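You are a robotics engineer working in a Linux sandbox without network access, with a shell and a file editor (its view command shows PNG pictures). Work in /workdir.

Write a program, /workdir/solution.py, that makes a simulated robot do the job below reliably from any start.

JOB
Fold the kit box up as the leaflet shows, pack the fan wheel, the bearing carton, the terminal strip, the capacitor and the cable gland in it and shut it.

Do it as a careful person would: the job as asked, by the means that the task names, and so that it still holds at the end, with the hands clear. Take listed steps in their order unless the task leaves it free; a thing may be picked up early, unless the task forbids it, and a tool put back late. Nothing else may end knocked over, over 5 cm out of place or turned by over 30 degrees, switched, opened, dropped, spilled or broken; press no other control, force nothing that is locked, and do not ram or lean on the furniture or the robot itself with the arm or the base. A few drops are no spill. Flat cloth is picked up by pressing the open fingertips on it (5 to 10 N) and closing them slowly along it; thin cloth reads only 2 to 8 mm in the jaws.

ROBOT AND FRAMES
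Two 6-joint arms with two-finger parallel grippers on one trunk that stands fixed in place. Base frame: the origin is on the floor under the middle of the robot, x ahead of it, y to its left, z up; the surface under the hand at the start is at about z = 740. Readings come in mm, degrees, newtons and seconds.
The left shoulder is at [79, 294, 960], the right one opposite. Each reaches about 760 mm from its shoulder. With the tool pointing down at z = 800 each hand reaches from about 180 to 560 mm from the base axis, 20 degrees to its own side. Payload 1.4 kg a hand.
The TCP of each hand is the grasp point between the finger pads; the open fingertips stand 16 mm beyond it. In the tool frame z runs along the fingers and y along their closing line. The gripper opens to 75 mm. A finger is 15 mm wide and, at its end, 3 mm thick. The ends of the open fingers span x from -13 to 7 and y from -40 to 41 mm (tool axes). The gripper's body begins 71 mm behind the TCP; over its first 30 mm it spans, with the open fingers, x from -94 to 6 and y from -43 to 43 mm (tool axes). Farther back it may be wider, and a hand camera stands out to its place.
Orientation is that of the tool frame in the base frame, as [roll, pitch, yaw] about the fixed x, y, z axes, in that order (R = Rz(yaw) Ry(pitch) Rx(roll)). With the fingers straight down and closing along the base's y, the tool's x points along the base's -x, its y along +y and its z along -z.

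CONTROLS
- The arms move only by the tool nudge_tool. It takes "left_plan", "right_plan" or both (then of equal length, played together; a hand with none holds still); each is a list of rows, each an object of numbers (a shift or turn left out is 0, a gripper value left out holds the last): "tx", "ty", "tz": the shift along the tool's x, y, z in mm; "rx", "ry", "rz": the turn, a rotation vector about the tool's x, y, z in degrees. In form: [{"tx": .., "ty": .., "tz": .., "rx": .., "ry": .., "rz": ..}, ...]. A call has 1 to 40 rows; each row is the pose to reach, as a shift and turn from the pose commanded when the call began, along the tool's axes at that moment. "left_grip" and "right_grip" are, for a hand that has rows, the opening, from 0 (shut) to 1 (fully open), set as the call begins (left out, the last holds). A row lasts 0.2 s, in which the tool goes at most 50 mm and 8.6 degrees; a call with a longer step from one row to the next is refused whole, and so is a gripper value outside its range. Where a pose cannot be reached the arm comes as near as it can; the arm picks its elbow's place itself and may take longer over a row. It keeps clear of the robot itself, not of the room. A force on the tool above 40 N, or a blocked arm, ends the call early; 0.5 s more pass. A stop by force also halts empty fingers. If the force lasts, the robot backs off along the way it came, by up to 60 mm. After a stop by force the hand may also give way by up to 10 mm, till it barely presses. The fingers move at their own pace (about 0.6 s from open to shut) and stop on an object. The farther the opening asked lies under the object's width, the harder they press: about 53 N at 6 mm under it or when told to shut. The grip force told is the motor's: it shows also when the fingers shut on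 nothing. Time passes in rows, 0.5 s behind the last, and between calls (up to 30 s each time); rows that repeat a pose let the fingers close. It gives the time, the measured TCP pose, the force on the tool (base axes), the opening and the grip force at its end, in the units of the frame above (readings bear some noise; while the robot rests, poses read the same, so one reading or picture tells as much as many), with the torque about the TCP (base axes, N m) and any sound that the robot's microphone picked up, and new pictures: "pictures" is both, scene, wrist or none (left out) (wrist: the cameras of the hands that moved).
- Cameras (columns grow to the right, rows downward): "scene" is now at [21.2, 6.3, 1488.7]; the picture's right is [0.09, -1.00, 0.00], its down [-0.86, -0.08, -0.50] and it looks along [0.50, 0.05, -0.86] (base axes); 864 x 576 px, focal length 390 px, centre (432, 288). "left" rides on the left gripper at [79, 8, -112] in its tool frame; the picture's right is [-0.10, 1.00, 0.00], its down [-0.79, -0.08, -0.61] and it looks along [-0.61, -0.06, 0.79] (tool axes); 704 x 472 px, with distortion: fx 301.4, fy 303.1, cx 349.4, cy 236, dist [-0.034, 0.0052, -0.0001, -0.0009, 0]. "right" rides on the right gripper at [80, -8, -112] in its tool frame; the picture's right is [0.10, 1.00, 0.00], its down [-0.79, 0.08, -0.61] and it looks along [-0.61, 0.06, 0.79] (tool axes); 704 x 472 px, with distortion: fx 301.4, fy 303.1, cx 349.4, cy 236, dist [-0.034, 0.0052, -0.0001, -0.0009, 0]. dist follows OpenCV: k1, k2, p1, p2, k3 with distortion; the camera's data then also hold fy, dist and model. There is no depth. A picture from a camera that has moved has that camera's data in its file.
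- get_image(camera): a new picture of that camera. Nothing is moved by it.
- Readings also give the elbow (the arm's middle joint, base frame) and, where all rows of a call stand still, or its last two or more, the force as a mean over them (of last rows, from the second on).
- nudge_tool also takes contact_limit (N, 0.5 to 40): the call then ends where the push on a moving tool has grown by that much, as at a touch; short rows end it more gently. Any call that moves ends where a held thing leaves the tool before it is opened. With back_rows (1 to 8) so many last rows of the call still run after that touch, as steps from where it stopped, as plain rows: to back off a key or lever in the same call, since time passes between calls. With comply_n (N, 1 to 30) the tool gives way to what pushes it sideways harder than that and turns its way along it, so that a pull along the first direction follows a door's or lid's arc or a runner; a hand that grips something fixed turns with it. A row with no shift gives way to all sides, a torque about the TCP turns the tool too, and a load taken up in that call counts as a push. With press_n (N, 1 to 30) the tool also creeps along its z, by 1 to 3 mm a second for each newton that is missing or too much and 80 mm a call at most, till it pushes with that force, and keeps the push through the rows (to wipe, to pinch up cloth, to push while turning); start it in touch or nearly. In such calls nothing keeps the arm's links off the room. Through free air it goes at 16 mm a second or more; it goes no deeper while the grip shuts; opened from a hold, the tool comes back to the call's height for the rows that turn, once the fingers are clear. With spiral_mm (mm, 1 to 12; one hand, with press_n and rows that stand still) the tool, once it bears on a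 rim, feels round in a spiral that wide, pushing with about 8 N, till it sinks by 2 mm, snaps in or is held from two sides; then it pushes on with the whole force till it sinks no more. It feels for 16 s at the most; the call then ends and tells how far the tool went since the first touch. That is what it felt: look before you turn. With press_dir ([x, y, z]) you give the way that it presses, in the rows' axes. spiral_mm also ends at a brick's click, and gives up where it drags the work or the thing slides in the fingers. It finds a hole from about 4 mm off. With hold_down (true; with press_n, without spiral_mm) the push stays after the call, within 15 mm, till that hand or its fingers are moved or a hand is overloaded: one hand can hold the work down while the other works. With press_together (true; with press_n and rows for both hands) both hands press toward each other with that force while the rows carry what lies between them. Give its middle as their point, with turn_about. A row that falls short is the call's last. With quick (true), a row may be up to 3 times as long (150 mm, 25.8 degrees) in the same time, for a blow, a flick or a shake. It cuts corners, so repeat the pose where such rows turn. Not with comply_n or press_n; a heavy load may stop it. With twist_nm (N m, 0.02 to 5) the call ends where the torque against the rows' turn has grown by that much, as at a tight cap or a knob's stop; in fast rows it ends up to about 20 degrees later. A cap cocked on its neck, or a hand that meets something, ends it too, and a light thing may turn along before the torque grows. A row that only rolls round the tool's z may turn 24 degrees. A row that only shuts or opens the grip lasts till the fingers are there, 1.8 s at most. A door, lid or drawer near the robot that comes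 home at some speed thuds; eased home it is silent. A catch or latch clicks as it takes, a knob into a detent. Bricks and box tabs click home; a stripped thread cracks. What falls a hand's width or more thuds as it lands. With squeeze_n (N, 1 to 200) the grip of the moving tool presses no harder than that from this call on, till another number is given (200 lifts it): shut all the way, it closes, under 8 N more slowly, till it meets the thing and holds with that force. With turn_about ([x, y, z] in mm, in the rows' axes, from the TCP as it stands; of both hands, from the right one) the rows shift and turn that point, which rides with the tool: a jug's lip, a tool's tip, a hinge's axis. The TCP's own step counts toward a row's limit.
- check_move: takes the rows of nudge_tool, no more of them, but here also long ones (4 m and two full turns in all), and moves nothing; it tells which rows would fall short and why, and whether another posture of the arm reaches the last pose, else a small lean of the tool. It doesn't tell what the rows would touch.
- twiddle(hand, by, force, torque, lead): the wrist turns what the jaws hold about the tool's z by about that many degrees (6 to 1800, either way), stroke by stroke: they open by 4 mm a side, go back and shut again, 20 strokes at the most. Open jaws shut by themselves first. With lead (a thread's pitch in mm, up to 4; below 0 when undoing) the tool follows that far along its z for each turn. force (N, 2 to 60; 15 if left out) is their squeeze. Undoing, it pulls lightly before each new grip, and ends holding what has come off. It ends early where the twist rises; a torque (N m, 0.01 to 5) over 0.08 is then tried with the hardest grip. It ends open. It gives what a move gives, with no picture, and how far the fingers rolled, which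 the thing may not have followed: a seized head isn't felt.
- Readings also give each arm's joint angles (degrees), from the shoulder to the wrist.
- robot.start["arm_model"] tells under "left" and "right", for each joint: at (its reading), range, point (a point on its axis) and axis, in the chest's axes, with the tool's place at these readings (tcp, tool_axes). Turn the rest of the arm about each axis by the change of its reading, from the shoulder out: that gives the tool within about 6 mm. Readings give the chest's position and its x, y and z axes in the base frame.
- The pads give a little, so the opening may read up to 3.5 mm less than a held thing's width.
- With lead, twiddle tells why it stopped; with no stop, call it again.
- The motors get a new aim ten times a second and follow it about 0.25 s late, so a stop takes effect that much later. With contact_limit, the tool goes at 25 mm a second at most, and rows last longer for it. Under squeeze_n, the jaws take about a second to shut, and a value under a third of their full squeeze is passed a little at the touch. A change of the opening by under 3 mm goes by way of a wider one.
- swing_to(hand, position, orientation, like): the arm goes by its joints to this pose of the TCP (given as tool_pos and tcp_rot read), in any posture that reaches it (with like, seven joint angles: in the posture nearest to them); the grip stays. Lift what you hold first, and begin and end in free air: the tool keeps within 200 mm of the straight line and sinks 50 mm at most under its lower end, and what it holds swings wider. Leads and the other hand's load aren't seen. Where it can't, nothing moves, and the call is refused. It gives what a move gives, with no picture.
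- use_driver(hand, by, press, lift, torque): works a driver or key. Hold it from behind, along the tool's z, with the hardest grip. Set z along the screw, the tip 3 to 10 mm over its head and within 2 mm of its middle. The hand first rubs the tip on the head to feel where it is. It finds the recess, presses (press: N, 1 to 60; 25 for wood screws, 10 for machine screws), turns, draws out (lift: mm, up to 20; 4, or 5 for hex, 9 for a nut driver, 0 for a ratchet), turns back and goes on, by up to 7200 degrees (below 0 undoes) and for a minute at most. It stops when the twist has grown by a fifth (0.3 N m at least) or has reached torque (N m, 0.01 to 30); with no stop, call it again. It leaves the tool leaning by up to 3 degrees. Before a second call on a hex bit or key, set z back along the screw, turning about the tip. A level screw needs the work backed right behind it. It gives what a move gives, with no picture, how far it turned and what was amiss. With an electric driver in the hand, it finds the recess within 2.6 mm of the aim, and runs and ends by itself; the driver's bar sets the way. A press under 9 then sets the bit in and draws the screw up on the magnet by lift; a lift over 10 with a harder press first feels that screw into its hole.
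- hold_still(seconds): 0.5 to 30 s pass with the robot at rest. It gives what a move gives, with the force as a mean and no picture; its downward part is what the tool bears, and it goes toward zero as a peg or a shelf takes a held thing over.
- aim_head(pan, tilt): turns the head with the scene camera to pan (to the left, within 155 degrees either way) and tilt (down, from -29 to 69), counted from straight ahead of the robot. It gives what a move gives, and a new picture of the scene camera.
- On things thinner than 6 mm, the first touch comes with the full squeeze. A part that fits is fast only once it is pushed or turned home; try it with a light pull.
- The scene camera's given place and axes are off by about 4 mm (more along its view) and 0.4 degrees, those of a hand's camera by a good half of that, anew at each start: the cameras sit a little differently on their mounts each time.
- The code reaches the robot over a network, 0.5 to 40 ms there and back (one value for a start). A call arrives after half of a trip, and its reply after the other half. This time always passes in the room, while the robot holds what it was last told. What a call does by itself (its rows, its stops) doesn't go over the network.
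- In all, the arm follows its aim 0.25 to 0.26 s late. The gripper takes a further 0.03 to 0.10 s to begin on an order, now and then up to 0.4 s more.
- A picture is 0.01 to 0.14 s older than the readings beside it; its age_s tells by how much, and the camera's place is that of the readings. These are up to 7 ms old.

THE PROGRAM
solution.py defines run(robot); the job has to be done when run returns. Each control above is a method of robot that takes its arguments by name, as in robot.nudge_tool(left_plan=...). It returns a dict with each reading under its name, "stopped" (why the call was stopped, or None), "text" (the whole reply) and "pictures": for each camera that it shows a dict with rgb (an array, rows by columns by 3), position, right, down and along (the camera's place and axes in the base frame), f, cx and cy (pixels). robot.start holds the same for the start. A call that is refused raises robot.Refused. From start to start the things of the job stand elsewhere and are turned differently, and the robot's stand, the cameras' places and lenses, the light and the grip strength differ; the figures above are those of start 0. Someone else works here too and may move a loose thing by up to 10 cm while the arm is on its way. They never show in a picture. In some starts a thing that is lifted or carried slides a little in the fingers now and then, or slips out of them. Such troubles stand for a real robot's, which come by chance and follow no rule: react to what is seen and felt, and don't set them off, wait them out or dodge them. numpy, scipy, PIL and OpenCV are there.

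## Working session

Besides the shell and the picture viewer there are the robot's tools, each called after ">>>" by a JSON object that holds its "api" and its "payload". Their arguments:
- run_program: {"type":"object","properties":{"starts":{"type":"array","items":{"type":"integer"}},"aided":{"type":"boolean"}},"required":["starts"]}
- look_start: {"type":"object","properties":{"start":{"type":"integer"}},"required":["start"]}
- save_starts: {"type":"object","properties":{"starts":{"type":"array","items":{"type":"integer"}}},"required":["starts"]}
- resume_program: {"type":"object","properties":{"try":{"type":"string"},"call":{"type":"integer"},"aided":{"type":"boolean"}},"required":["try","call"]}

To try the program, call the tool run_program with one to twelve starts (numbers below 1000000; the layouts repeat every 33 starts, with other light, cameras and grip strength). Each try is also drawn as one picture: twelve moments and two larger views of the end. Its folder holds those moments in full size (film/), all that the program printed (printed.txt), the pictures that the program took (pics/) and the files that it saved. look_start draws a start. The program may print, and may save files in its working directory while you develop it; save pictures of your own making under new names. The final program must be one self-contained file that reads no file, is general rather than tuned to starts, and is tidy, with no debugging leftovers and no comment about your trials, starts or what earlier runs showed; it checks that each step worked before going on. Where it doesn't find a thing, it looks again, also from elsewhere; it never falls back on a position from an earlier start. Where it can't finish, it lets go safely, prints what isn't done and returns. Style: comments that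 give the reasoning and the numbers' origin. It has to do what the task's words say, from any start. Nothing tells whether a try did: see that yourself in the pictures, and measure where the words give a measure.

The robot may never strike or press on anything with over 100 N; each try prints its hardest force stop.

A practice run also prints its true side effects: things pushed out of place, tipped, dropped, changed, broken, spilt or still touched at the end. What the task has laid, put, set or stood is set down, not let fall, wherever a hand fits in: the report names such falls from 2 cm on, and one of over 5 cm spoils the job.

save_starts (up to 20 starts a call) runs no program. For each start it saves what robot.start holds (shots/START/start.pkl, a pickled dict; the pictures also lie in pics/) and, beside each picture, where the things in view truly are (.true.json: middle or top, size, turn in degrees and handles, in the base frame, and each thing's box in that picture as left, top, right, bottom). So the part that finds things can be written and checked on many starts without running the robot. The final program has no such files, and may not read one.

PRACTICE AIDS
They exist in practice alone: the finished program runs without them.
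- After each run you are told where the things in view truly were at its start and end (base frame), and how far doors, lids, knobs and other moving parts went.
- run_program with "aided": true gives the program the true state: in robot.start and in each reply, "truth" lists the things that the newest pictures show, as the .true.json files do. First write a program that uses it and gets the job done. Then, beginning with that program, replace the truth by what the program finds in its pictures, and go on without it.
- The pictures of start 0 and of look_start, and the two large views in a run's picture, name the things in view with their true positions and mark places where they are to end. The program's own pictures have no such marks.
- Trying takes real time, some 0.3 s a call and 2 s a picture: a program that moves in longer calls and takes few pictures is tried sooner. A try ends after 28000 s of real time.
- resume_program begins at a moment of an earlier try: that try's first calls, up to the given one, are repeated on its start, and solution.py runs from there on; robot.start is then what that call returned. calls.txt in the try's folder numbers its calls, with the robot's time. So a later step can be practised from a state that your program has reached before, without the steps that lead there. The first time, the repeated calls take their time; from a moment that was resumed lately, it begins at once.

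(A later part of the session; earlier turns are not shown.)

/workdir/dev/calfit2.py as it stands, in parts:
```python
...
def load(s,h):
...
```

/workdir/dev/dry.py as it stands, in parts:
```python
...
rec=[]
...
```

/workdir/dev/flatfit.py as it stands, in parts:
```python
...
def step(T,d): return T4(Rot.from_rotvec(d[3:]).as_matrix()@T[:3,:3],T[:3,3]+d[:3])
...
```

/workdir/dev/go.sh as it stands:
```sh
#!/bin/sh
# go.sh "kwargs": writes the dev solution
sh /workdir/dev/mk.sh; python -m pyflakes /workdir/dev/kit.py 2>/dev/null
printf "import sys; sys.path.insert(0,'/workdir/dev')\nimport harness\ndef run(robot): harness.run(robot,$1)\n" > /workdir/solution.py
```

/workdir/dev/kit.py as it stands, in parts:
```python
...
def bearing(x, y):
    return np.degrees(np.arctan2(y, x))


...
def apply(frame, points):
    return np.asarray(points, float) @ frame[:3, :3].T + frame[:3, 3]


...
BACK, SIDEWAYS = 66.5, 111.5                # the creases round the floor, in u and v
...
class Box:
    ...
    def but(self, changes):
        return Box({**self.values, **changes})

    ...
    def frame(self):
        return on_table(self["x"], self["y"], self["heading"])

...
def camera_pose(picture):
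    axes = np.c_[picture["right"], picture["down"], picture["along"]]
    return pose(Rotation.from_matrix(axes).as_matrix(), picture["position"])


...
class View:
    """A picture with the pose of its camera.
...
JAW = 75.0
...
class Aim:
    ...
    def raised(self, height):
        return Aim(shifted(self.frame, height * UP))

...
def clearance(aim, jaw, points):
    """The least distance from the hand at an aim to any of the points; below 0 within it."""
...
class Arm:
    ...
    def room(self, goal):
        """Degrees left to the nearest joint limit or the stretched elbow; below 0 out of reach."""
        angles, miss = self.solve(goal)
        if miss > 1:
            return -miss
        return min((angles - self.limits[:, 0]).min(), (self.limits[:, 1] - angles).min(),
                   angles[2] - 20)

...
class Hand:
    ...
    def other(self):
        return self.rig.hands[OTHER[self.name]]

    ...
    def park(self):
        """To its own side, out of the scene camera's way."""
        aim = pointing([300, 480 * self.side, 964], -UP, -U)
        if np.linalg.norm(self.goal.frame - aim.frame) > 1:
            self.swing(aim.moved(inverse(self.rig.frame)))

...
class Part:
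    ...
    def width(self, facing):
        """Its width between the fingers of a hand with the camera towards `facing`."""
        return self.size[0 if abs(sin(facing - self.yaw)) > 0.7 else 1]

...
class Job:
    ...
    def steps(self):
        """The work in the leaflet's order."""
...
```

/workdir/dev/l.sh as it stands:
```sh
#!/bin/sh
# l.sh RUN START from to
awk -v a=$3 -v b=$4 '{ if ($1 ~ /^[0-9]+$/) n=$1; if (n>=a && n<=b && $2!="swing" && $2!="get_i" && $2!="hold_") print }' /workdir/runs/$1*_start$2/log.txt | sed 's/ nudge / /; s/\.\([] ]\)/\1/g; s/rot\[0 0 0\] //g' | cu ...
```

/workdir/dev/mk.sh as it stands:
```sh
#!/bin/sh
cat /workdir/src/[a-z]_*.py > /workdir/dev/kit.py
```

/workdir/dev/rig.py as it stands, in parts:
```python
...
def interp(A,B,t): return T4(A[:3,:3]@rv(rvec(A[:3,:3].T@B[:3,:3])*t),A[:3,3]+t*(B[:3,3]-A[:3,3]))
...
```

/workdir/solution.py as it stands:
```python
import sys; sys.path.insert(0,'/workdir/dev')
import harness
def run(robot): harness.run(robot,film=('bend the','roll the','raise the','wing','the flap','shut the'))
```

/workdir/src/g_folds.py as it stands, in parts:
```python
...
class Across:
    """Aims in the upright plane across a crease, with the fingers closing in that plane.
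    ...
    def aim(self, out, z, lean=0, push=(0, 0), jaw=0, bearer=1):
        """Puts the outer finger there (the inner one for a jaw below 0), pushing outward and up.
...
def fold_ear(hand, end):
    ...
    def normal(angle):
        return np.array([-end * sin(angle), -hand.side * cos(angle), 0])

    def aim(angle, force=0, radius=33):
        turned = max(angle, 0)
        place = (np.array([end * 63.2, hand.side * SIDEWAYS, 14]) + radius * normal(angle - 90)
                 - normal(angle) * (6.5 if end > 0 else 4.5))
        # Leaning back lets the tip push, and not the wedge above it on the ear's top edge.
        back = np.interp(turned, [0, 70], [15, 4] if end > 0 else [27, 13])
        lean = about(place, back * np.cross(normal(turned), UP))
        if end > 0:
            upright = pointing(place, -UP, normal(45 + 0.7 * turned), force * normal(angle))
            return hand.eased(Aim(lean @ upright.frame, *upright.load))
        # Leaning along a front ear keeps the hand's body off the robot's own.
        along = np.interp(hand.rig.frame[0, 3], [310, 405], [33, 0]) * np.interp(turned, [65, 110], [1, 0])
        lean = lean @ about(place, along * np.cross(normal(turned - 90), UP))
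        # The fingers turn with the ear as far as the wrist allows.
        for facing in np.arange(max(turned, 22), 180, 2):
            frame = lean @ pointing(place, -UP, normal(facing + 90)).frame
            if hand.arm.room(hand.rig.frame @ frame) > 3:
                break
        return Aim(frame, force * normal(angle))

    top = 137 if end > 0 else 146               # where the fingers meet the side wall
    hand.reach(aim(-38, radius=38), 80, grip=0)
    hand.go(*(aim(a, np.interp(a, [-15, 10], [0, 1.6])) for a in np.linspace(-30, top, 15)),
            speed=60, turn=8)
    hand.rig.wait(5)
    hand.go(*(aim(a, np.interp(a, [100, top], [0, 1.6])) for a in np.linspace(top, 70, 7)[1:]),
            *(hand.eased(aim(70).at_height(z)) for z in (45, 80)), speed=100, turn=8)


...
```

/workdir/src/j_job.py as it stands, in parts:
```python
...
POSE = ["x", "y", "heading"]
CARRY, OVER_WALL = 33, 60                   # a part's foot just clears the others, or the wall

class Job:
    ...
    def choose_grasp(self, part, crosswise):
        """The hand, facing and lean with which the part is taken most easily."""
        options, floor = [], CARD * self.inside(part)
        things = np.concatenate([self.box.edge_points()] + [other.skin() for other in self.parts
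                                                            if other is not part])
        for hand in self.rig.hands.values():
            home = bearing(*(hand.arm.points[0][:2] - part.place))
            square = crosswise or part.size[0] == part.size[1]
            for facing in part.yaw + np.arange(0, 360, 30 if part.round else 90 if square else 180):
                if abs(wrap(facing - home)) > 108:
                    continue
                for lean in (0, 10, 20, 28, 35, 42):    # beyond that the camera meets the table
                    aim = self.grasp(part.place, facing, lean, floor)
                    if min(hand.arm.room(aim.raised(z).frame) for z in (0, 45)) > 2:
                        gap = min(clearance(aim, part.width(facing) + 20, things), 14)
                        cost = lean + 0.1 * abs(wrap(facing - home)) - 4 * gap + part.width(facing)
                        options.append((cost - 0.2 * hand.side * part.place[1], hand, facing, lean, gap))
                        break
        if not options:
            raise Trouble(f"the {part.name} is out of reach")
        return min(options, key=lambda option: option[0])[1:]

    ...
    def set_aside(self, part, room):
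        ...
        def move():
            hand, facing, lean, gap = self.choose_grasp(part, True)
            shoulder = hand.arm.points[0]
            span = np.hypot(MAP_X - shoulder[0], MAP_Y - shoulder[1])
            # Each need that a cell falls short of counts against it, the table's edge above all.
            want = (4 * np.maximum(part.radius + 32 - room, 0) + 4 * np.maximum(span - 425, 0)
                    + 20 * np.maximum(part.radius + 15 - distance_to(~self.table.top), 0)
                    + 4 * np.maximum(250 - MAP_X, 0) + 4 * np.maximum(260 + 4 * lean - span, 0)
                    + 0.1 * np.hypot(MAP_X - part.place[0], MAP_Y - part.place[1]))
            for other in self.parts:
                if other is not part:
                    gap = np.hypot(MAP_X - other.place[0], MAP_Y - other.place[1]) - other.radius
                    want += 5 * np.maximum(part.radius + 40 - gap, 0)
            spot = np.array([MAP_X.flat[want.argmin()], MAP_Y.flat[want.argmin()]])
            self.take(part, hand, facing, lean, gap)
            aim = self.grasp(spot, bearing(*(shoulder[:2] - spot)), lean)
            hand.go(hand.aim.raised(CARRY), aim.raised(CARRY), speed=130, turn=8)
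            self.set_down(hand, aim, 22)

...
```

>>> {"api": "run_program", "payload": {"starts": [2,0,22,16,13,29], "aided": true}}

```text
start 2: the program ran to its end; ended at 92 s after 58 calls; force stops 0; side effects: none; picture: runs/079_start2/film.png
truly, at the start (base frame, mm): kit box middle [417.0, -13.0, 741.0], turned -98.0 degrees; fan wheel middle [566.0, -423.0, 749.0], turned -169.0 degrees; kit box inside top [418.0, -13.0, 743.0], turned -98.0 degrees; bearing carton middle [265.0, 294.0, 748.0], turned 178.0 degrees; terminal strip middle [558.0, 206.0, 751.0], turned -131.0 degrees; capacitor middle [339.0, 214.0, 749.0], turned 88.0 degrees; cable gland middle [454.0, -399.0, 751.0], turned 80.0 degrees; kit box right front ear middle [307.0, -133.0, 741.0], turned to -0.0 degrees (shut 90.0, open 0.0); kit box left front ear middle [344.0, 132.0, 741.0], turned to -0.0 degrees (shut 90.0, open 0.0); kit box right side middle [398.0, -146.0, 741.0], turned to 0.0 degrees (shut 90.0, open 0.0); kit box front wall middle [328.0, -1.0, 741.0], turned to -0.0 degrees (shut 90.0, open 0.0); kit box wall top middle [303.0, 3.0, 741.0], turned to -0.0 degrees (shut 90.0, open 0.0); kit box inner wall middle [277.0, 6.0, 741.0], turned to -0.0 degrees (shut 90.0, open 0.0); kit box left side middle [435.0, 120.0, 741.0], turned to 0.0 degrees (shut 90.0, open 0.0); kit box right back ear middle [486.0, -158.0, 741.0], turned to 0.0 degrees (shut 90.0, open 0.0); kit box left back ear middle [523.0, 108.0, 741.0], turned to 0.0 degrees (shut 90.0, open 0.0)
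truly, at the end (base frame, mm): kit box middle [417.0, -13.0, 741.0], turned -98.0 degrees; fan wheel middle [566.0, -423.0, 749.0], turned -169.0 degrees; kit box inside top [418.0, -13.0, 743.0], turned -98.0 degrees; bearing carton middle [265.0, 294.0, 748.0], turned 178.0 degrees; terminal strip middle [558.0, 206.0, 751.0], turned -131.0 degrees; capacitor middle [339.0, 214.0, 749.0], turned 88.0 degrees; cable gland middle [454.0, -399.0, 751.0], turned 80.0 degrees; kit box left front ear middle [344.0, 132.0, 741.0], turned to -0.0 degrees (shut 90.0, open 0.0); kit box left side middle [435.0, 120.0, 741.0], turned to 0.0 degrees (shut 90.0, open 0.0); kit box left back ear middle [523.0, 108.0, 741.0], turned to 0.0 degrees (shut 90.0, open 0.0); kit box wall top middle [303.0, 3.0, 741.0], turned to -0.0 degrees (shut 90.0, open 0.0); kit box front wall middle [328.0, -1.0, 741.0], turned to -0.0 degrees (shut 90.0, open 0.0); kit box inner wall middle [277.0, 6.0, 741.0], turned to -0.0 degrees (shut 90.0, open 0.0); kit box back wall middle [505.0, -25.0, 741.0], turned to -0.0 degrees (shut 90.0, open 0.0); kit box left lid wing middle [608.0, 86.0, 741.0], turned to 0.0 degrees (shut 90.0, open 0.0); kit box right front ear middle [307.0, -133.0, 741.0], turned to -0.0 degrees (shut 90.0, open 0.0)
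truly, parts that move: kit box right front ear turns from 90 (shut) to 0 (open) degrees: -0 at the start, -0 to -0 on the way, -0 at the end; kit box left front ear turns from 90 (shut) to 0 (open) degrees: -0 at the start, -0 to -0 on the way, -0 at the end; kit box right side turns from 90 (shut) to 0 (open) degrees: 0 at the start, 0 to 0 on the way, 0 at the end; kit box front wall turns from 90 (shut) to 0 (open) degrees: -0 at the start, -0 to -0 on the way, -0 at the end; kit box wall top turns from 90 (shut) to 0 (open) degrees: -0 at the start, -0 to -0 on the way, -0 at the end; kit box inner wall turns from 90 (shut) to 0 (open) degrees: -0 at the start, -0 to -0 on the way, -0 at the end; kit box left side turns from 90 (shut) to 0 (open) degrees: 0 at the start, 0 to 0 on the way, 0 at the end; kit box right back ear turns from 90 (shut) to 0 (open) degrees: 0 at the start, 0 to 0 on the way, 0 at the end
FAILED make room @57 call 58  settled, move, lambda: self.review(part), 4)
    ~~~~~~~~~~~~^^^^^^^^^^^^^^^^^^^^^^^^^^^^^^^^^^^^^^^^^^^^^^^^^^^^^^^^^^^^^^^^^^^^^^^^^^^^^^^
  File "/workdir/dev/kit.py", line 1543, in achieve
    action()
    ~~~~~~^^
  File "/workdir/dev/kit.py", line 1690, in move
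    self.take(part, hand, facing, lean, gap)
    ~~~~~~~~~^^^^^^^^^^^^^^^^^^^^^^^^^^^^^^^
  File "/workdir/dev/kit.py", line 1648, in take
    hand.go(aim.raised(45), speed=150, grip=min(width + np.clip(14 + gap, 8, 28), JAW), squeeze=200)
                                            ~~~^^^^^^^^^^^^^^^^^^^^^^^^^^^^^^^^^^^^^^^
ValueError: The truth value of an array with more than one element is ambiguous. Use a.any() or a.all()

end (422,-2,-8)

start 0: the program ran to its end; ended at 90 s after 58 calls; force stops 0; side effects: none; picture: runs/079_start0/film.png
truly, at the start (base frame, mm): kit box middle [486.0, -15.0, 741.0], turned 85.0 degrees; fan wheel middle [401.0, -261.0, 749.0], turned -123.0 degrees; kit box inside top [484.0, -15.0, 743.0], turned 85.0 degrees; bearing carton middle [472.0, 406.0, 748.0], turned 70.0 degrees; terminal strip middle [313.0, 348.0, 751.0], turned -77.0 degrees; capacitor middle [537.0, 262.0, 749.0], turned 109.0 degrees; cable gland middle [499.0, -220.0, 751.0], turned 36.0 degrees; kit box right lid wing middle [321.0, 123.0, 741.0], turned to 0.0 degrees (shut 90.0, open 0.0); kit box right back ear middle [409.0, 126.0, 741.0], turned to 0.0 degrees (shut 90.0, open 0.0); kit box left lid wing middle [301.0, -123.0, 741.0], turned to 0.0 degrees (shut 90.0, open 0.0); kit box lid flap middle [234.0, 6.0, 741.0], turned to -0.0 degrees (shut 90.0, open 0.0); kit box lid middle [313.0, 0.0, 741.0], turned to -0.0 degrees (shut 90.0, open 0.0); kit box right side middle [497.0, 119.0, 741.0], turned to 0.0 degrees (shut 90.0, open 0.0); kit box left back ear middle [387.0, -141.0, 741.0], turned to 0.0 degrees (shut 90.0, open 0.0); kit box back wall middle [397.0, -7.0, 741.0], turned to -0.0 degrees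 (shut 90.0, open 0.0); kit box left side middle [475.0, -148.0, 741.0], turned to 0.0 degrees (shut 90.0, open 0.0)
truly, at the end (base frame, mm): kit box middle [486.0, -15.0, 741.0], turned 85.0 degrees; fan wheel middle [401.0, -261.0, 749.0], turned -123.0 degrees; kit box inside top [484.0, -15.0, 743.0], turned 85.0 degrees; bearing carton middle [472.0, 406.0, 748.0], turned 70.0 degrees; terminal strip middle [313.0, 348.0, 751.0], turned -77.0 degrees; capacitor middle [537.0, 262.0, 749.0], turned 109.0 degrees; cable gland middle [499.0, -220.0, 751.0], turned 36.0 degrees; kit box left back ear middle [387.0, -141.0, 741.0], turned to 0.0 degrees (shut 90.0, open 0.0); kit box left side middle [475.0, -148.0, 741.0], turned to 0.0 degrees (shut 90.0, open 0.0); kit box left lid wing middle [301.0, -123.0, 741.0], turned to 0.0 degrees (shut 90.0, open 0.0); kit box left front ear middle [567.0, -156.0, 741.0], turned to -0.0 degrees (shut 90.0, open 0.0); kit box back wall middle [397.0, -7.0, 741.0], turned to -0.0 degrees (shut 90.0, open 0.0); kit box lid middle [313.0, 0.0, 741.0], turned to -0.0 degrees (shut 90.0, open 0.0); kit box front wall middle [575.0, -22.0, 741.0], turned to -0.0 degrees (shut 90.0, open 0.0); kit box wall top middle [601.0, -24.0, 741.0], turned to -0.0 degrees (shut 90.0, open 0.0); kit box lid flap middle [234.0, 6.0, 741.0], turned to -0.0 degrees (shut 90.0, open 0.0)
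truly, parts that move: kit box right lid wing turns from 90 (shut) to 0 (open) degrees: 0 at the start, 0 to 0 on the way, 0 at the end; kit box right back ear turns from 90 (shut) to 0 (open) degrees: 0 at the start, 0 to 0 on the way, 0 at the end; kit box left lid wing turns from 90 (shut) to 0 (open) degrees: 0 at the start, 0 to 0 on the way, 0 at the end; kit box lid flap turns from 90 (shut) to 0 (open) degrees: -0 at the start, -0 to -0 on the way, -0 at the end; kit box lid turns from 90 (shut) to 0 (open) degrees: -0 at the start, -0 to -0 on the way, -0 at the end; kit box right side turns from 90 (shut) to 0 (open) degrees: 0 at the start, 0 to 0 on the way, 0 at the end; kit box left back ear turns from 90 (shut) to 0 (open) degrees: 0 at the start, 0 to 0 on the way, 0 at the end; kit box back wall turns from 90 (shut) to 0 (open) degrees: -0 at the start, -0 to -0 on the way, -0 at the end
FAILED make room @57 call 58  settled, move, lambda: self.review(part), 4)
    ~~~~~~~~~~~~^^^^^^^^^^^^^^^^^^^^^^^^^^^^^^^^^^^^^^^^^^^^^^^^^^^^^^^^^^^^^^^^^^^^^^^^^^^^^^^
  File "/workdir/dev/kit.py", line 1543, in achieve
    action()
    ~~~~~~^^
  File "/workdir/dev/kit.py", line 1690, in move
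    self.take(part, hand, facing, lean, gap)
    ~~~~~~~~~^^^^^^^^^^^^^^^^^^^^^^^^^^^^^^^
  File "/workdir/dev/kit.py", line 1648, in take
    hand.go(aim.raised(45), speed=150, grip=min(width + np.clip(14 + gap, 8, 28), JAW), squeeze=200)
                                            ~~~^^^^^^^^^^^^^^^^^^^^^^^^^^^^^^^^^^^^^^^
ValueError: The truth value of an array with more than one element is ambiguous. Use a.any() or a.all()

end (490,-16,175)

start 22: the program ran to its end; ended at 320 s after 182 calls; force stops 0; side effects: none; picture: runs/079_start22/film.png
truly, at the start (base frame, mm): kit box middle [357.0, -150.0, 741.0], turned -100.0 degrees; fan wheel middle [432.0, -461.0, 749.0], turned -139.0 degrees; kit box inside top [359.0, -150.0, 743.0], turned -100.0 degrees; bearing carton middle [468.0, 291.0, 748.0], turned -92.0 degrees; terminal strip middle [496.0, 214.0, 751.0], turned -76.0 degrees; capacitor middle [239.0, 185.0, 749.0], turned -16.0 degrees; cable gland middle [335.0, -437.0, 751.0], turned -87.0 degrees; kit box right side middle [333.0, -282.0, 741.0], turned to 0.0 degrees (shut 90.0, open 0.0); kit box right back ear middle [421.0, -298.0, 741.0], turned to 0.0 degrees (shut 90.0, open 0.0); kit box right lid wing middle [508.0, -303.0, 741.0], turned to 0.0 degrees (shut 90.0, open 0.0); kit box right front ear middle [243.0, -266.0, 741.0], turned to -0.0 degrees (shut 90.0, open 0.0); kit box back wall middle [445.0, -166.0, 741.0], turned to -0.0 degrees (shut 90.0, open 0.0); kit box lid middle [528.0, -181.0, 741.0], turned to -0.0 degrees (shut 90.0, open 0.0); kit box front wall middle [269.0, -134.0, 741.0], turned to -0.0 degrees (shut 90.0, open 0.0); kit box wall top middle [244.0, -130.0, 741.0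], turned to -0.0 degrees (shut 90.0, open 0.0); kit box inner wall middle [219.0, -125.0, 741.0], turned to -0.0 degrees (shut 90.0, open 0.0)
truly, at the end (base frame, mm): kit box middle [336.0, -44.0, 742.0], turned -102.0 degrees; fan wheel middle [432.0, -461.0, 749.0], turned -139.0 degrees; kit box inside top [338.0, -44.0, 743.0], turned -102.0 degrees; bearing carton middle [468.0, 291.0, 748.0], turned -92.0 degrees; terminal strip middle [496.0, 214.0, 751.0], turned -76.0 degrees; capacitor middle [239.0, 185.0, 749.0], turned -16.0 degrees; cable gland middle [335.0, -437.0, 751.0], turned -87.0 degrees; kit box right back ear middle [398.0, -177.0, 764.0], turned to -9.3 degrees (shut 90.0, open 0.0); kit box right side middle [313.0, -154.0, 764.0], turned to 85.6 degrees (shut 90.0, open 0.0); kit box right lid wing middle [483.0, -201.0, 742.0], turned to 0.0 degrees (shut 90.0, open 0.0); kit box right front ear middle [225.0, -130.0, 764.0], turned to 10.9 degrees (shut 90.0, open 0.0)
truly, parts that move: kit box right side turns from 90 (shut) to 0 (open) degrees: 0 at the start, 0 to 144.3 on the way, 85.6 at the end; kit box right back ear turns from 90 (shut) to 0 (open) degrees: 0 at the start, -22.9 to 0.4 on the way, -9.3 at the end; kit box right lid wing turns from 90 (shut) to 0 (open) degrees: 0 at the start, 0 to 0 on the way, 0 at the end; kit box right front ear turns from 90 (shut) to 0 (open) degrees: -0 at the start, -22.9 to 26.7 on the way, 10.9 at the end; kit box back wall turns from 90 (shut) to 0 (open) degrees: -0 at the start, -0 to 0.2 on the way, -0 at the end; kit box lid turns from 90 (shut) to 0 (open) degrees: -0 at the start, -0 to -0 on the way, -0 at the end; kit box front wall turns from 90 (shut) to 0 (open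) degrees: -0 at the start, -0 to 0.1 on the way, 0 at the end; kit box wall top turns from 90 (shut) to 0 (open) degrees: -0 at the start, -0 to -0 on the way, -0 at the end
folding the right ears: right hand out of reach, approached as far as the arm can; looking again
folding the right ears: right hand out of reach, approached as far as the arm can; looking again
folding the right ears: right hand out of reach, approached as far as the arm can; looking again
FAILED fold in the right ears @133 call 182 Trouble('folding the right ears did not work')
end (325,-40,-12) ls=83 lfe=83 lbe=89 rs=86 rfe=9 rbe=-11

start 16: the program ran to its end; ended at 92 s after 58 calls; force stops 0; side effects: none; picture: runs/079_start16/film.png
truly, at the start (base frame, mm): kit box middle [389.0, -42.0, 741.0], turned -58.0 degrees; fan wheel middle [427.0, -410.0, 749.0], turned -172.0 degrees; kit box inside top [390.0, -41.0, 743.0], turned -58.0 degrees; bearing carton middle [673.0, 128.0, 748.0], turned 24.0 degrees; terminal strip middle [412.0, 289.0, 751.0], turned -120.0 degrees; capacitor middle [619.0, 247.0, 749.0], turned 125.0 degrees; cable gland middle [487.0, -226.0, 751.0], turned -60.0 degrees; kit box right front ear middle [381.0, -204.0, 741.0], turned to -0.0 degrees (shut 90.0, open 0.0); kit box wall top middle [291.0, -103.0, 741.0], turned to -0.0 degrees (shut 90.0, open 0.0); kit box front wall middle [313.0, -89.0, 741.0], turned to -0.0 degrees (shut 90.0, open 0.0); kit box inner wall middle [269.0, -116.0, 741.0], turned to -0.0 degrees (shut 90.0, open 0.0); kit box right side middle [459.0, -156.0, 741.0], turned to 0.0 degrees (shut 90.0, open 0.0); kit box right back ear middle [535.0, -109.0, 741.0], turned to 0.0 degrees (shut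 90.0, open 0.0); kit box back wall middle [465.0, 5.0, 741.0], turned to -0.0 degrees (shut 90.0, open 0.0); kit box left front ear middle [240.0, 23.0, 741.0], turned to -0.0 degrees (shut 90.0, open 0.0); kit box left side middle [318.0, 72.0, 741.0], turned to 0.0 degrees (shut 90.0, open 0.0)
truly, at the end (base frame, mm): kit box middle [389.0, -42.0, 741.0], turned -58.0 degrees; fan wheel middle [427.0, -410.0, 749.0], turned -172.0 degrees; kit box inside top [390.0, -41.0, 743.0], turned -58.0 degrees; bearing carton middle [673.0, 128.0, 748.0], turned 24.0 degrees; terminal strip middle [412.0, 289.0, 751.0], turned -120.0 degrees; capacitor middle [619.0, 247.0, 749.0], turned 125.0 degrees; cable gland middle [487.0, -226.0, 751.0], turned -60.0 degrees; kit box lid flap middle [604.0, 91.0, 741.0], turned to 0.0 degrees (shut 90.0, open 0.0); kit box left lid wing middle [473.0, 156.0, 741.0], turned to 0.0 degrees (shut 90.0, open 0.0); kit box lid middle [536.0, 49.0, 741.0], turned to -0.0 degrees (shut 90.0, open 0.0); kit box left back ear middle [394.0, 118.0, 741.0], turned to 0.0 degrees (shut 90.0, open 0.0); kit box back wall middle [465.0, 5.0, 741.0], turned to -0.0 degrees (shut 90.0, open 0.0); kit box right lid wing middle [603.0, -55.0, 741.0], turned to 0.0 degrees (shut 90.0, open 0.0); leaflet middle [878.0, 61.0, 873.0], turned -89.0 degrees; kit box left side middle [318.0, 72.0, 741.0], turned to 0.0 degrees (shut 90.0, open 0.0); kit box right back ear middle [535.0, -109.0, 741.0], turned to 0.0 degrees (shut 90.0, open 0.0)
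truly, parts that move: kit box right front ear turns from 90 (shut) to 0 (open) degrees: -0 at the start, -0 to -0 on the way, -0 at the end; kit box wall top turns from 90 (shut) to 0 (open) degrees: -0 at the start, -0 to -0 on the way, -0 at the end; kit box front wall turns from 90 (shut) to 0 (open) degrees: -0 at the start, -0 to -0 on the way, -0 at the end; kit box inner wall turns from 90 (shut) to 0 (open) degrees: -0 at the start, -0 to -0 on the way, -0 at the end; kit box right side turns from 90 (shut) to 0 (open) degrees: 0 at the start, 0 to 0 on the way, 0 at the end; kit box right back ear turns from 90 (shut) to 0 (open) degrees: 0 at the start, 0 to 0 on the way, 0 at the end; kit box back wall turns from 90 (shut) to 0 (open) degrees: -0 at the start, -0 to -0 on the way, -0 at the end; kit box left front ear turns from 90 (shut) to 0 (open) degrees: -0 at the start, -0 to -0 on the way, -0 at the end
FAILED make room @57 call 58  settled, move, lambda: self.review(part), 4)
    ~~~~~~~~~~~~^^^^^^^^^^^^^^^^^^^^^^^^^^^^^^^^^^^^^^^^^^^^^^^^^^^^^^^^^^^^^^^^^^^^^^^^^^^^^^^
  File "/workdir/dev/kit.py", line 1543, in achieve
    action()
    ~~~~~~^^
  File "/workdir/dev/kit.py", line 1690, in move
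    self.take(part, hand, facing, lean, gap)
    ~~~~~~~~~^^^^^^^^^^^^^^^^^^^^^^^^^^^^^^^
  File "/workdir/dev/kit.py", line 1648, in take
    hand.go(aim.raised(45), speed=150, grip=min(width + np.clip(14 + gap, 8, 28), JAW), squeeze=200)
                                            ~~~^^^^^^^^^^^^^^^^^^^^^^^^^^^^^^^^^^^^^^^
ValueError: The truth value of an array with more than one element is ambiguous. Use a.any() or a.all()

end (392,-35,32)

start 13: the program ran to its end; ended at 90 s after 58 calls; force stops 0; side effects: none; picture: runs/079_start13/film.png
truly, at the start (base frame, mm): kit box middle [341.0, -155.0, 741.0], turned -83.0 degrees; fan wheel middle [306.0, -420.0, 749.0], turned 16.0 degrees; kit box inside top [343.0, -154.0, 743.0], turned -83.0 degrees; bearing carton middle [313.0, 191.0, 748.0], turned 171.0 degrees; terminal strip middle [456.0, 133.0, 751.0], turned -78.0 degrees; capacitor middle [602.0, 232.0, 749.0], turned 37.0 degrees; cable gland middle [564.0, -403.0, 751.0], turned 164.0 degrees; kit box right front ear middle [267.0, -299.0, 741.0], turned to -0.0 degrees (shut 90.0, open 0.0); kit box right side middle [358.0, -288.0, 741.0], turned to 0.0 degrees (shut 90.0, open 0.0); kit box right back ear middle [446.0, -277.0, 741.0], turned to 0.0 degrees (shut 90.0, open 0.0)
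truly, at the end (base frame, mm): kit box middle [341.0, -155.0, 741.0], turned -83.0 degrees; fan wheel middle [306.0, -420.0, 749.0], turned 16.0 degrees; kit box inside top [343.0, -154.0, 743.0], turned -83.0 degrees; bearing carton middle [313.0, 191.0, 748.0], turned 171.0 degrees; terminal strip middle [456.0, 133.0, 751.0], turned -78.0 degrees; capacitor middle [602.0, 232.0, 749.0], turned 37.0 degrees; cable gland middle [564.0, -403.0, 751.0], turned 164.0 degrees; kit box left lid wing middle [501.0, -10.0, 741.0], turned to 0.0 degrees (shut 90.0, open 0.0); kit box right front ear middle [267.0, -299.0, 741.0], turned to -0.0 degrees (shut 90.0, open 0.0); kit box left back ear middle [413.0, -11.0, 741.0], turned to 0.0 degrees (shut 90.0, open 0.0); kit box right side middle [358.0, -288.0, 741.0], turned to 0.0 degrees (shut 90.0, open 0.0); kit box right back ear middle [446.0, -277.0, 741.0], turned to 0.0 degrees (shut 90.0, open 0.0); kit box lid flap middle [592.0, -123.0, 741.0], turned to 0.0 degrees (shut 90.0, open 0.0); kit box lid middle [513.0, -133.0, 741.0], turned to -0.0 degrees (shut 90.0, open 0.0); kit box left side middle [325.0, -21.0, 741.0], turned to 0.0 degrees (shut 90.0, open 0.0); kit box front wall middle [253.0, -166.0, 741.0], turned to -0.0 degrees (shut 90.0, open 0.0)
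truly, parts that move: kit box right front ear turns from 90 (shut) to 0 (open) degrees: -0 at the start, -0 to -0 on the way, -0 at the end; kit box right side turns from 90 (shut) to 0 (open) degrees: 0 at the start, 0 to 0 on the way, 0 at the end; kit box right back ear turns from 90 (shut) to 0 (open) degrees: 0 at the start, 0 to 0 on the way, 0 at the end; kit box front wall turns from 90 (shut) to 0 (open) degrees: -0 at the start, -0 to -0 on the way, -0 at the end; kit box right lid wing turns from 90 (shut) to 0 (open) degrees: 0 at the start, 0 to 0 on the way, 0 at the end; kit box wall top turns from 90 (shut) to 0 (open) degrees: -0 at the start, -0 to -0 on the way, -0 at the end; kit box inner wall turns from 90 (shut) to 0 (open) degrees: -0 at the start, -0 to -0 on the way, -0 at the end; kit box back wall turns from 90 (shut) to 0 (open) degrees: -0 at the start, -0 to -0 on the way, -0 at the end
FAILED make room @57 call 58  settled, move, lambda: self.review(part), 4)
    ~~~~~~~~~~~~^^^^^^^^^^^^^^^^^^^^^^^^^^^^^^^^^^^^^^^^^^^^^^^^^^^^^^^^^^^^^^^^^^^^^^^^^^^^^^^
  File "/workdir/dev/kit.py", line 1543, in achieve
    action()
    ~~~~~~^^
  File "/workdir/dev/kit.py", line 1690, in move
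    self.take(part, hand, facing, lean, gap)
    ~~~~~~~~~^^^^^^^^^^^^^^^^^^^^^^^^^^^^^^^
  File "/workdir/dev/kit.py", line 1648, in take
    hand.go(aim.raised(45), speed=150, grip=min(width + np.clip(14 + gap, 8, 28), JAW), squeeze=200)
                                            ~~~^^^^^^^^^^^^^^^^^^^^^^^^^^^^^^^^^^^^^^^
ValueError: The truth value of an array with more than one element is ambiguous. Use a.any() or a.all()

end (349,-157,7)

start 29: the program ran to its end; ended at 83 s after 58 calls; force stops 0; side effects: none; picture: runs/079_start29/film.png
truly, at the start (base frame, mm): kit box middle [472.0, 4.0, 741.0], turned -67.0 degrees; fan wheel middle [605.0, -213.0, 749.0], turned -41.0 degrees; kit box inside top [473.0, 5.0, 743.0], turned -67.0 degrees; bearing carton middle [563.0, 271.0, 748.0], turned -74.0 degrees; terminal strip middle [450.0, 233.0, 751.0], turned 74.0 degrees; capacitor middle [635.0, 277.0, 749.0], turned -20.0 degrees; cable gland middle [582.0, -288.0, 751.0], turned -49.0 degrees; kit box right front ear middle [439.0, -155.0, 741.0], turned to -0.0 degrees (shut 90.0, open 0.0)
truly, at the end (base frame, mm): kit box middle [472.0, 4.0, 741.0], turned -67.0 degrees; fan wheel middle [605.0, -213.0, 749.0], turned -41.0 degrees; kit box inside top [473.0, 5.0, 743.0], turned -67.0 degrees; bearing carton middle [563.0, 271.0, 748.0], turned -74.0 degrees; terminal strip middle [450.0, 233.0, 751.0], turned 74.0 degrees; capacitor middle [635.0, 277.0, 749.0], turned -20.0 degrees; cable gland middle [582.0, -288.0, 751.0], turned -49.0 degrees; kit box left lid wing middle [586.0, 187.0, 741.0], turned to 0.0 degrees (shut 90.0, open 0.0); kit box left back ear middle [501.0, 162.0, 741.0], turned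 to 0.0 degrees (shut 90.0, open 0.0); kit box lid flap middle [705.0, 103.0, 741.0], turned to 0.0 degrees (shut 90.0, open 0.0); kit box lid middle [631.0, 72.0, 741.0], turned to -0.0 degrees (shut 90.0, open 0.0); kit box back wall middle [554.0, 39.0, 741.0], turned to -0.0 degrees (shut 90.0, open 0.0); kit box left side middle [420.0, 128.0, 741.0], turned to 0.0 degrees (shut 90.0, open 0.0); kit box right lid wing middle [682.0, -41.0, 741.0], turned to 0.0 degrees (shut 90.0, open 0.0); kit box left front ear middle [335.0, 92.0, 741.0], turned to -0.0 degrees (shut 90.0, open 0.0); kit box right back ear middle [605.0, -85.0, 741.0], turned to 0.0 degrees (shut 90.0, open 0.0)
truly, parts that move: kit box right front ear turns from 90 (shut) to 0 (open) degrees: -0 at the start, -0 to -0 on the way, -0 at the end; kit box left side turns from 90 (shut) to 0 (open) degrees: 0 at the start, 0 to 0 on the way, 0 at the end; kit box left back ear turns from 90 (shut) to 0 (open) degrees: 0 at the start, 0 to 0 on the way, 0 at the end; kit box left front ear turns from 90 (shut) to 0 (open) degrees: -0 at the start, -0 to -0 on the way, -0 at the end; kit box left lid wing turns from 90 (shut) to 0 (open) degrees: 0 at the start, 0 to 0 on the way, 0 at the end; kit box front wall turns from 90 (shut) to 0 (open) degrees: -0 at the start, -0 to -0 on the way, -0 at the end; kit box wall top turns from 90 (shut) to 0 (open) degrees: -0 at the start, -0 to -0 on the way, -0 at the end; kit box inner wall turns from 90 (shut) to 0 (open) degrees: -0 at the start, -0 to -0 on the way, -0 at the end
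FAILED make room @57 call 58  settled, move, lambda: self.review(part), 4)
    ~~~~~~~~~~~~^^^^^^^^^^^^^^^^^^^^^^^^^^^^^^^^^^^^^^^^^^^^^^^^^^^^^^^^^^^^^^^^^^^^^^^^^^^^^^^
  File "/workdir/dev/kit.py", line 1543, in achieve
    action()
    ~~~~~~^^
  File "/workdir/dev/kit.py", line 1690, in move
    self.take(part, hand, facing, lean, gap)
    ~~~~~~~~~^^^^^^^^^^^^^^^^^^^^^^^^^^^^^^^
  File "/workdir/dev/kit.py", line 1648, in take
    hand.go(aim.raised(45), speed=150, grip=min(width + np.clip(14 + gap, 8, 28), JAW), squeeze=200)
                                            ~~~^^^^^^^^^^^^^^^^^^^^^^^^^^^^^^^^^^^^^^^
ValueError: The truth value of an array with more than one element is ambiguous. Use a.any() or a.all()

end (478,14,23)
```

```bash
cd /workdir; python - <<'E'
p='src/j_job.py'; s=open(p).read()
s=s.replace('''                    gap = np.hypot(MAP_X - other.place[0], MAP_Y - other.place[1]) - other.radius
                    want += 5 * np.maximum(part.radius + 40 - gap, 0)''','''                    apart = np.hypot(MAP_X - other.place[0], MAP_Y - other.place[1]) - other.radius
                    want += 5 * np.maximum(part.radius + 40 - apart, 0)''')
open(p,'w').write(s)
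E
grep -E "^==|OBS|STOP|reach" runs/079_start22/log.txt | cut -c1-200 | tail -22; sh dev/l.sh 079 22 113 146 200
```

```text
== 0 find the blank
  OBS (347,-147,-10)  ag0.97  ERR x-10 y+3 h+0
== 5 calibrate the left arm
  OBS (347,-147,-10)  ag0.97  ERR x-10 y+3 h+0
== 31 calibrate the right arm
  OBS (347,-147,-10)  ag0.97  ERR x-10 y+3 h+0
== 57 make room
== 57 lay the blank straight
  OBS (303,-66,-4)  ag0.96  ERR x-11 y+4 h-0
== 67 fold up the left side
  OBS (305,-65,-4) ls=88 lfe=-12 lbe=-16 ag0.91  ERR x-11 y+4 h+0
== 91 fold up the right side
  OBS (306,-66,-4) ls=88 lfe=-12 lbe=-17 rs=87 rfe=-9 rbe=-11 ag0.90  ERR x-10 y+3 h-0
== 115 fold in the left ears
  OBS (306,-65,-4) ls=83 lfe=83 lbe=90 rs=87 rfe=-9 rbe=-11 ag0.96  ERR x-11 y+4 h-0
== 133 fold in the right ears
139 nudge fold_ear:1188 |r aim[-38 -89 14] got[-90.1 -107. 11.2] rot[40 0 102] F[0 4 0] jaw0.1 right hand out of reach, approached as far as the arm can: row 9 (row 9: the arm would meet the robot's b
  OBS (319,-48,-9) ls=83 lfe=83 lbe=90 rs=86 rfe=8 rbe=-11 ag0.95  ERR x-11 y+4 h+0
155 nudge fold_ear:1188 |r aim[-38 -89 14] got[-90.7 -102.7 14.8] rot[41 1 113] F[0 1 1] jaw0.0 right hand out of reach, approached as far as the arm can: row 6 (row 6: the arm would meet the robot's 
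  OBS (324,-43,-11) ls=83 lfe=83 lbe=89 rs=86 rfe=9 rbe=-11 ag0.95  ERR x-11 y+4 h+0
172 nudge fold_ear:1188 |r aim[-38 -89 14] got[-90.4 -108.1 15.7] rot[42 2 116] F[0 1 0] jaw0.0 right hand out of reach, approached as far as the arm can: row 6 (row 6: the arm would meet the robot's 
  OBS (325,-40,-12) ls=83 lfe=83 lbe=89 rs=86 rfe=9 rbe=-11 ag0.94  ERR x-11 y+4 h+0
  OBS (306,-66,-4) ls=88 lfe=-12 lbe=-17 rs=87 rfe=-9 rbe=-11 ag0.90  ERR x-10 y+3 h-0
   took 24 calls 100s cpu 1s
== 115 fold in the left ears
117 hold_down:1066 |r aim[0 -66 12] got[1.8 -66.6 14.3] F[1 0 -1] jaw40.2
118 hold_down:1067 |r aim[0 -66 3] got[-7.5 -70.9 1.9] rot[-1 2 0] F[0 -3 -17] jaw40.1
120 fold_ear:1187 |l aim[-90 138 14] got[-89.1 137.8 15.1] F[0 0 -1] jaw0.1
121 fold_ear:1188 |l aim[-38 89 14] got[-37.9 94.6 15.4] rot[1 0 0] F[2 0 -1] jaw0.1
123 fold_ear:1191 |l aim[-79 82 80] got[-79.7 83.2 78 ] F[0 0 1] jaw0.1
125 fold_ear:1187 |l aim[89 140 14] got[88.1 139.9 19.4] F[0 0 -1] jaw0.1
126 fold_ear:1188 |l aim[43 84 14] got[38.6 89.1 11.8] rot[1 2 1] F[-2 1 0] jaw0.1
128 fold_ear:1191 |l aim[81 83 80] got[80 84 74.6] F[1 -1 0] jaw0.1
129 fold_ears:1199 |r aim[0 -66 3] got[-2.4 -67.8 5.2] F[-1 1 -4] jaw39.8
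130 fold_ears:1199 |r aim[0 -66 95] got[0.9 -67.5 92.8] F[0 1 2] jaw40.0
  OBS (306,-65,-4) ls=83 lfe=83 lbe=90 rs=87 rfe=-9 rbe=-11 ag0.96  ERR x-11 y+4 h-0
   took 18 calls 98s cpu 5s
== 133 fold in the right ears
135 hold_down:1066 |l aim[0 66 12] got[-2 65.5 13.8] F[0 0 -1] jaw40.2
136 hold_down:1067 |l aim[0 66 3] got[-5.5 72.7 2.2] rot[2 1 0] F[4 -2 -20] jaw40.2
138 fold_ear:1187 |r aim[-90 -138 14] got[-89.4 -139.9 15.8] F[1 -1 0] jaw0.1
139 fold_ear:1188 |r aim[-38 -89 14] got[-90.1 -107 11.2] rot[40 0 102] F[0 4 0] jaw0.1 right hand out of reach, approached as far as the arm can: row 9 (row 9: the arm would meet the robot's body; sh
141 let_go:1530 |l aim[-5 72 2] got[-3.7 69.9 5.6] rot[-1 0 0] F[0 0 -2] jaw54.1
143 let_go:1530 |r aim[-89 -102 13] got[-90.9 -100.7 12.9] rot[0 0 1] F[0 1 0] jaw13.9
144 let_go:1535 |l aim[-5 92 43] got[-5 91.5 40.8] F[1 0 1] jaw54.1
145 let_go:1535 |l aim[-5 92 98] got[-6.5 93.8 94.2] F[0 0 0] jaw54.1
146 let_go:1535 |r aim[-75 -126 49] got[-78.5 -118.6 49.2] rot[1 3 -5] F[1 0 1] jaw14.0
```

```bash
cd /workdir; python - <<'E'
p='src/g_folds.py'; s=open(p).read()
s=s.replace('''        place = (np.array([end * 63.2, hand.side * SIDEWAYS, 14]) + radius * normal(angle - 90)
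                 - normal(angle) * (6.5 if end > 0 else 4.5))''','''        place = (np.array([end * 63.2, hand.side * SIDEWAYS, 14 + 10 * cramped])
                 + (radius - 5 * cramped) * normal(angle - 90) - normal(angle) * (5.5 + end))''')
s=s.replace('''        along = np.interp(hand.rig.frame[0, 3], [310, 405], [33, 0]) * np.interp(turned, [65, 110], [1, 0])''','''        along = np.interp(root[0], [250, 345], [33, 0]) * np.interp(turned, [65, 110], [1, 0])''')
s=s.replace('''    top = 137 if end''','''    root = apply(hand.rig.frame, [end * 63.2, hand.side * SIDEWAYS, 0])
    cramped = np.interp(root[0], [240, 290], [1, 0])
    top = 137 if end''')
open(p,'w').write(s)
E
cat > dev/full.py <<'E'
"""whole-job dry run (no physics): catches Python errors and unreachable aims.  full.py RUN START"""
import sys,glob,traceback; sys.path.insert(0,'/workdir/dev')
from dry import *
import dry
def go(runno,start):
    f=sorted(glob.glob(f'/workdir/runs/{runno}_start{start}/job*.pkl'),key=lambda p:int(p.split('job')[-1][:-4]))
    first,job=pickle.load(open(f[3],'rb')); d=f[3].rsplit('/',1)[0]
    p=pickle.load(open(sorted(glob.glob(d+'/p0[0-5]*_scene.pkl'))[-1],'rb')); job.view=View(p,camera_pose(p)@p['err']); rig=job.rig
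    rig.call=lambda *a,**k: rec.append(None)
    def observe(expected=None,*scans):
        for h in rig.hands.values(): h.park()
        job.box=job.box.but(expected or {}); rig.frame=job.box.frame
    job.observe=observe; L=job.locate; cur=[None]
    job.locate=lambda part: L(part) if part.place is None else None
    T=job.take; S=job.set_down
    def take(part,hand,facing,*a): JW[0]=part.width(facing); cur[0]=part,facing; T(part,hand,facing,*a)
    def sd(hand,aim,*a):
        S(hand,aim,*a); part,facing=cur[0]; F=rig.frame@aim.frame; part.place=F[:2,3].copy(); part.yaw+=bearing(*F[:2,0])-facing
    job.take=take; job.set_down=sd
    Across.outer_finger=property(lambda s:42 if abs(s.point[1])>100 else 0)
    out=[]
    for name,step,*args in job.steps()[first:]:
        rec.clear(); JW[0]=9 if 'shut' not in name else 60; e=''
        try: step(*args)
        except Trouble as t: e=str(t)
        except Exception: e=traceback.format_exc()[-600:]
        R=[r for r in rec if r]
        if R:
            w=min(R); x=min(r[5] for r in R)
            if e or w[0]<2 or x<165: out.append('  %s: %.0f%s%d@%s%d x%.0f %s'%(name,*w[:5],x,e))
        elif e: out.append(name+' '+e)
    print(start,'\n'.join(out))
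for s in sys.argv[2:]: go(sys.argv[1],s)
E
sh dev/mk.sh; for s in 2 0 22 16 13 29; do python dev/full.py 079 $s > /tmp/f$s.txt 2>&1 & done; wait; cat /tmp/f{2,0,22,16,13,29}.txt | cut -c1-200; nproc
```

```text
2 
0 
22   fold in the left ears: 3l5@fold_ear1189 x160 
  fold in the right ears: 3r5@fold_ear1190 x160 
  pack the capacitor: 28l3@set_down1663 x121 
16 
13 
29 
2
```

```bash
cd /workdir; python - <<'E'
p='src/j_job.py'; s=open(p).read()
s=s.replace('''                    if min(hand.arm.room(aim.raised(z).frame) for z in (0, 45)) > 2:''','''                    if (min(hand.arm.room(aim.raised(z).frame) for z in (0, 45)) > 2
                            and clearance(aim, JAW, PLATE_EDGE) > 5):''')
s=s.replace('''CARRY, OVER_WALL''','''PLATE_EDGE = np.mgrid[170:171, -420:421:12, 830:861:15].reshape(3, -1).T     # the robot's own front
CARRY, OVER_WALL''',1)
open(p,'w').write(s)
E
sh dev/mk.sh; python dev/full.py 079 22; sh dev/go.sh "film=('bend the','roll the','raise the','wing','the flap','shut the')"
```

```text
22   fold in the left ears: 3l5@fold_ear1189 x160 
  fold in the right ears: 3r5@fold_ear1190 x160 
```

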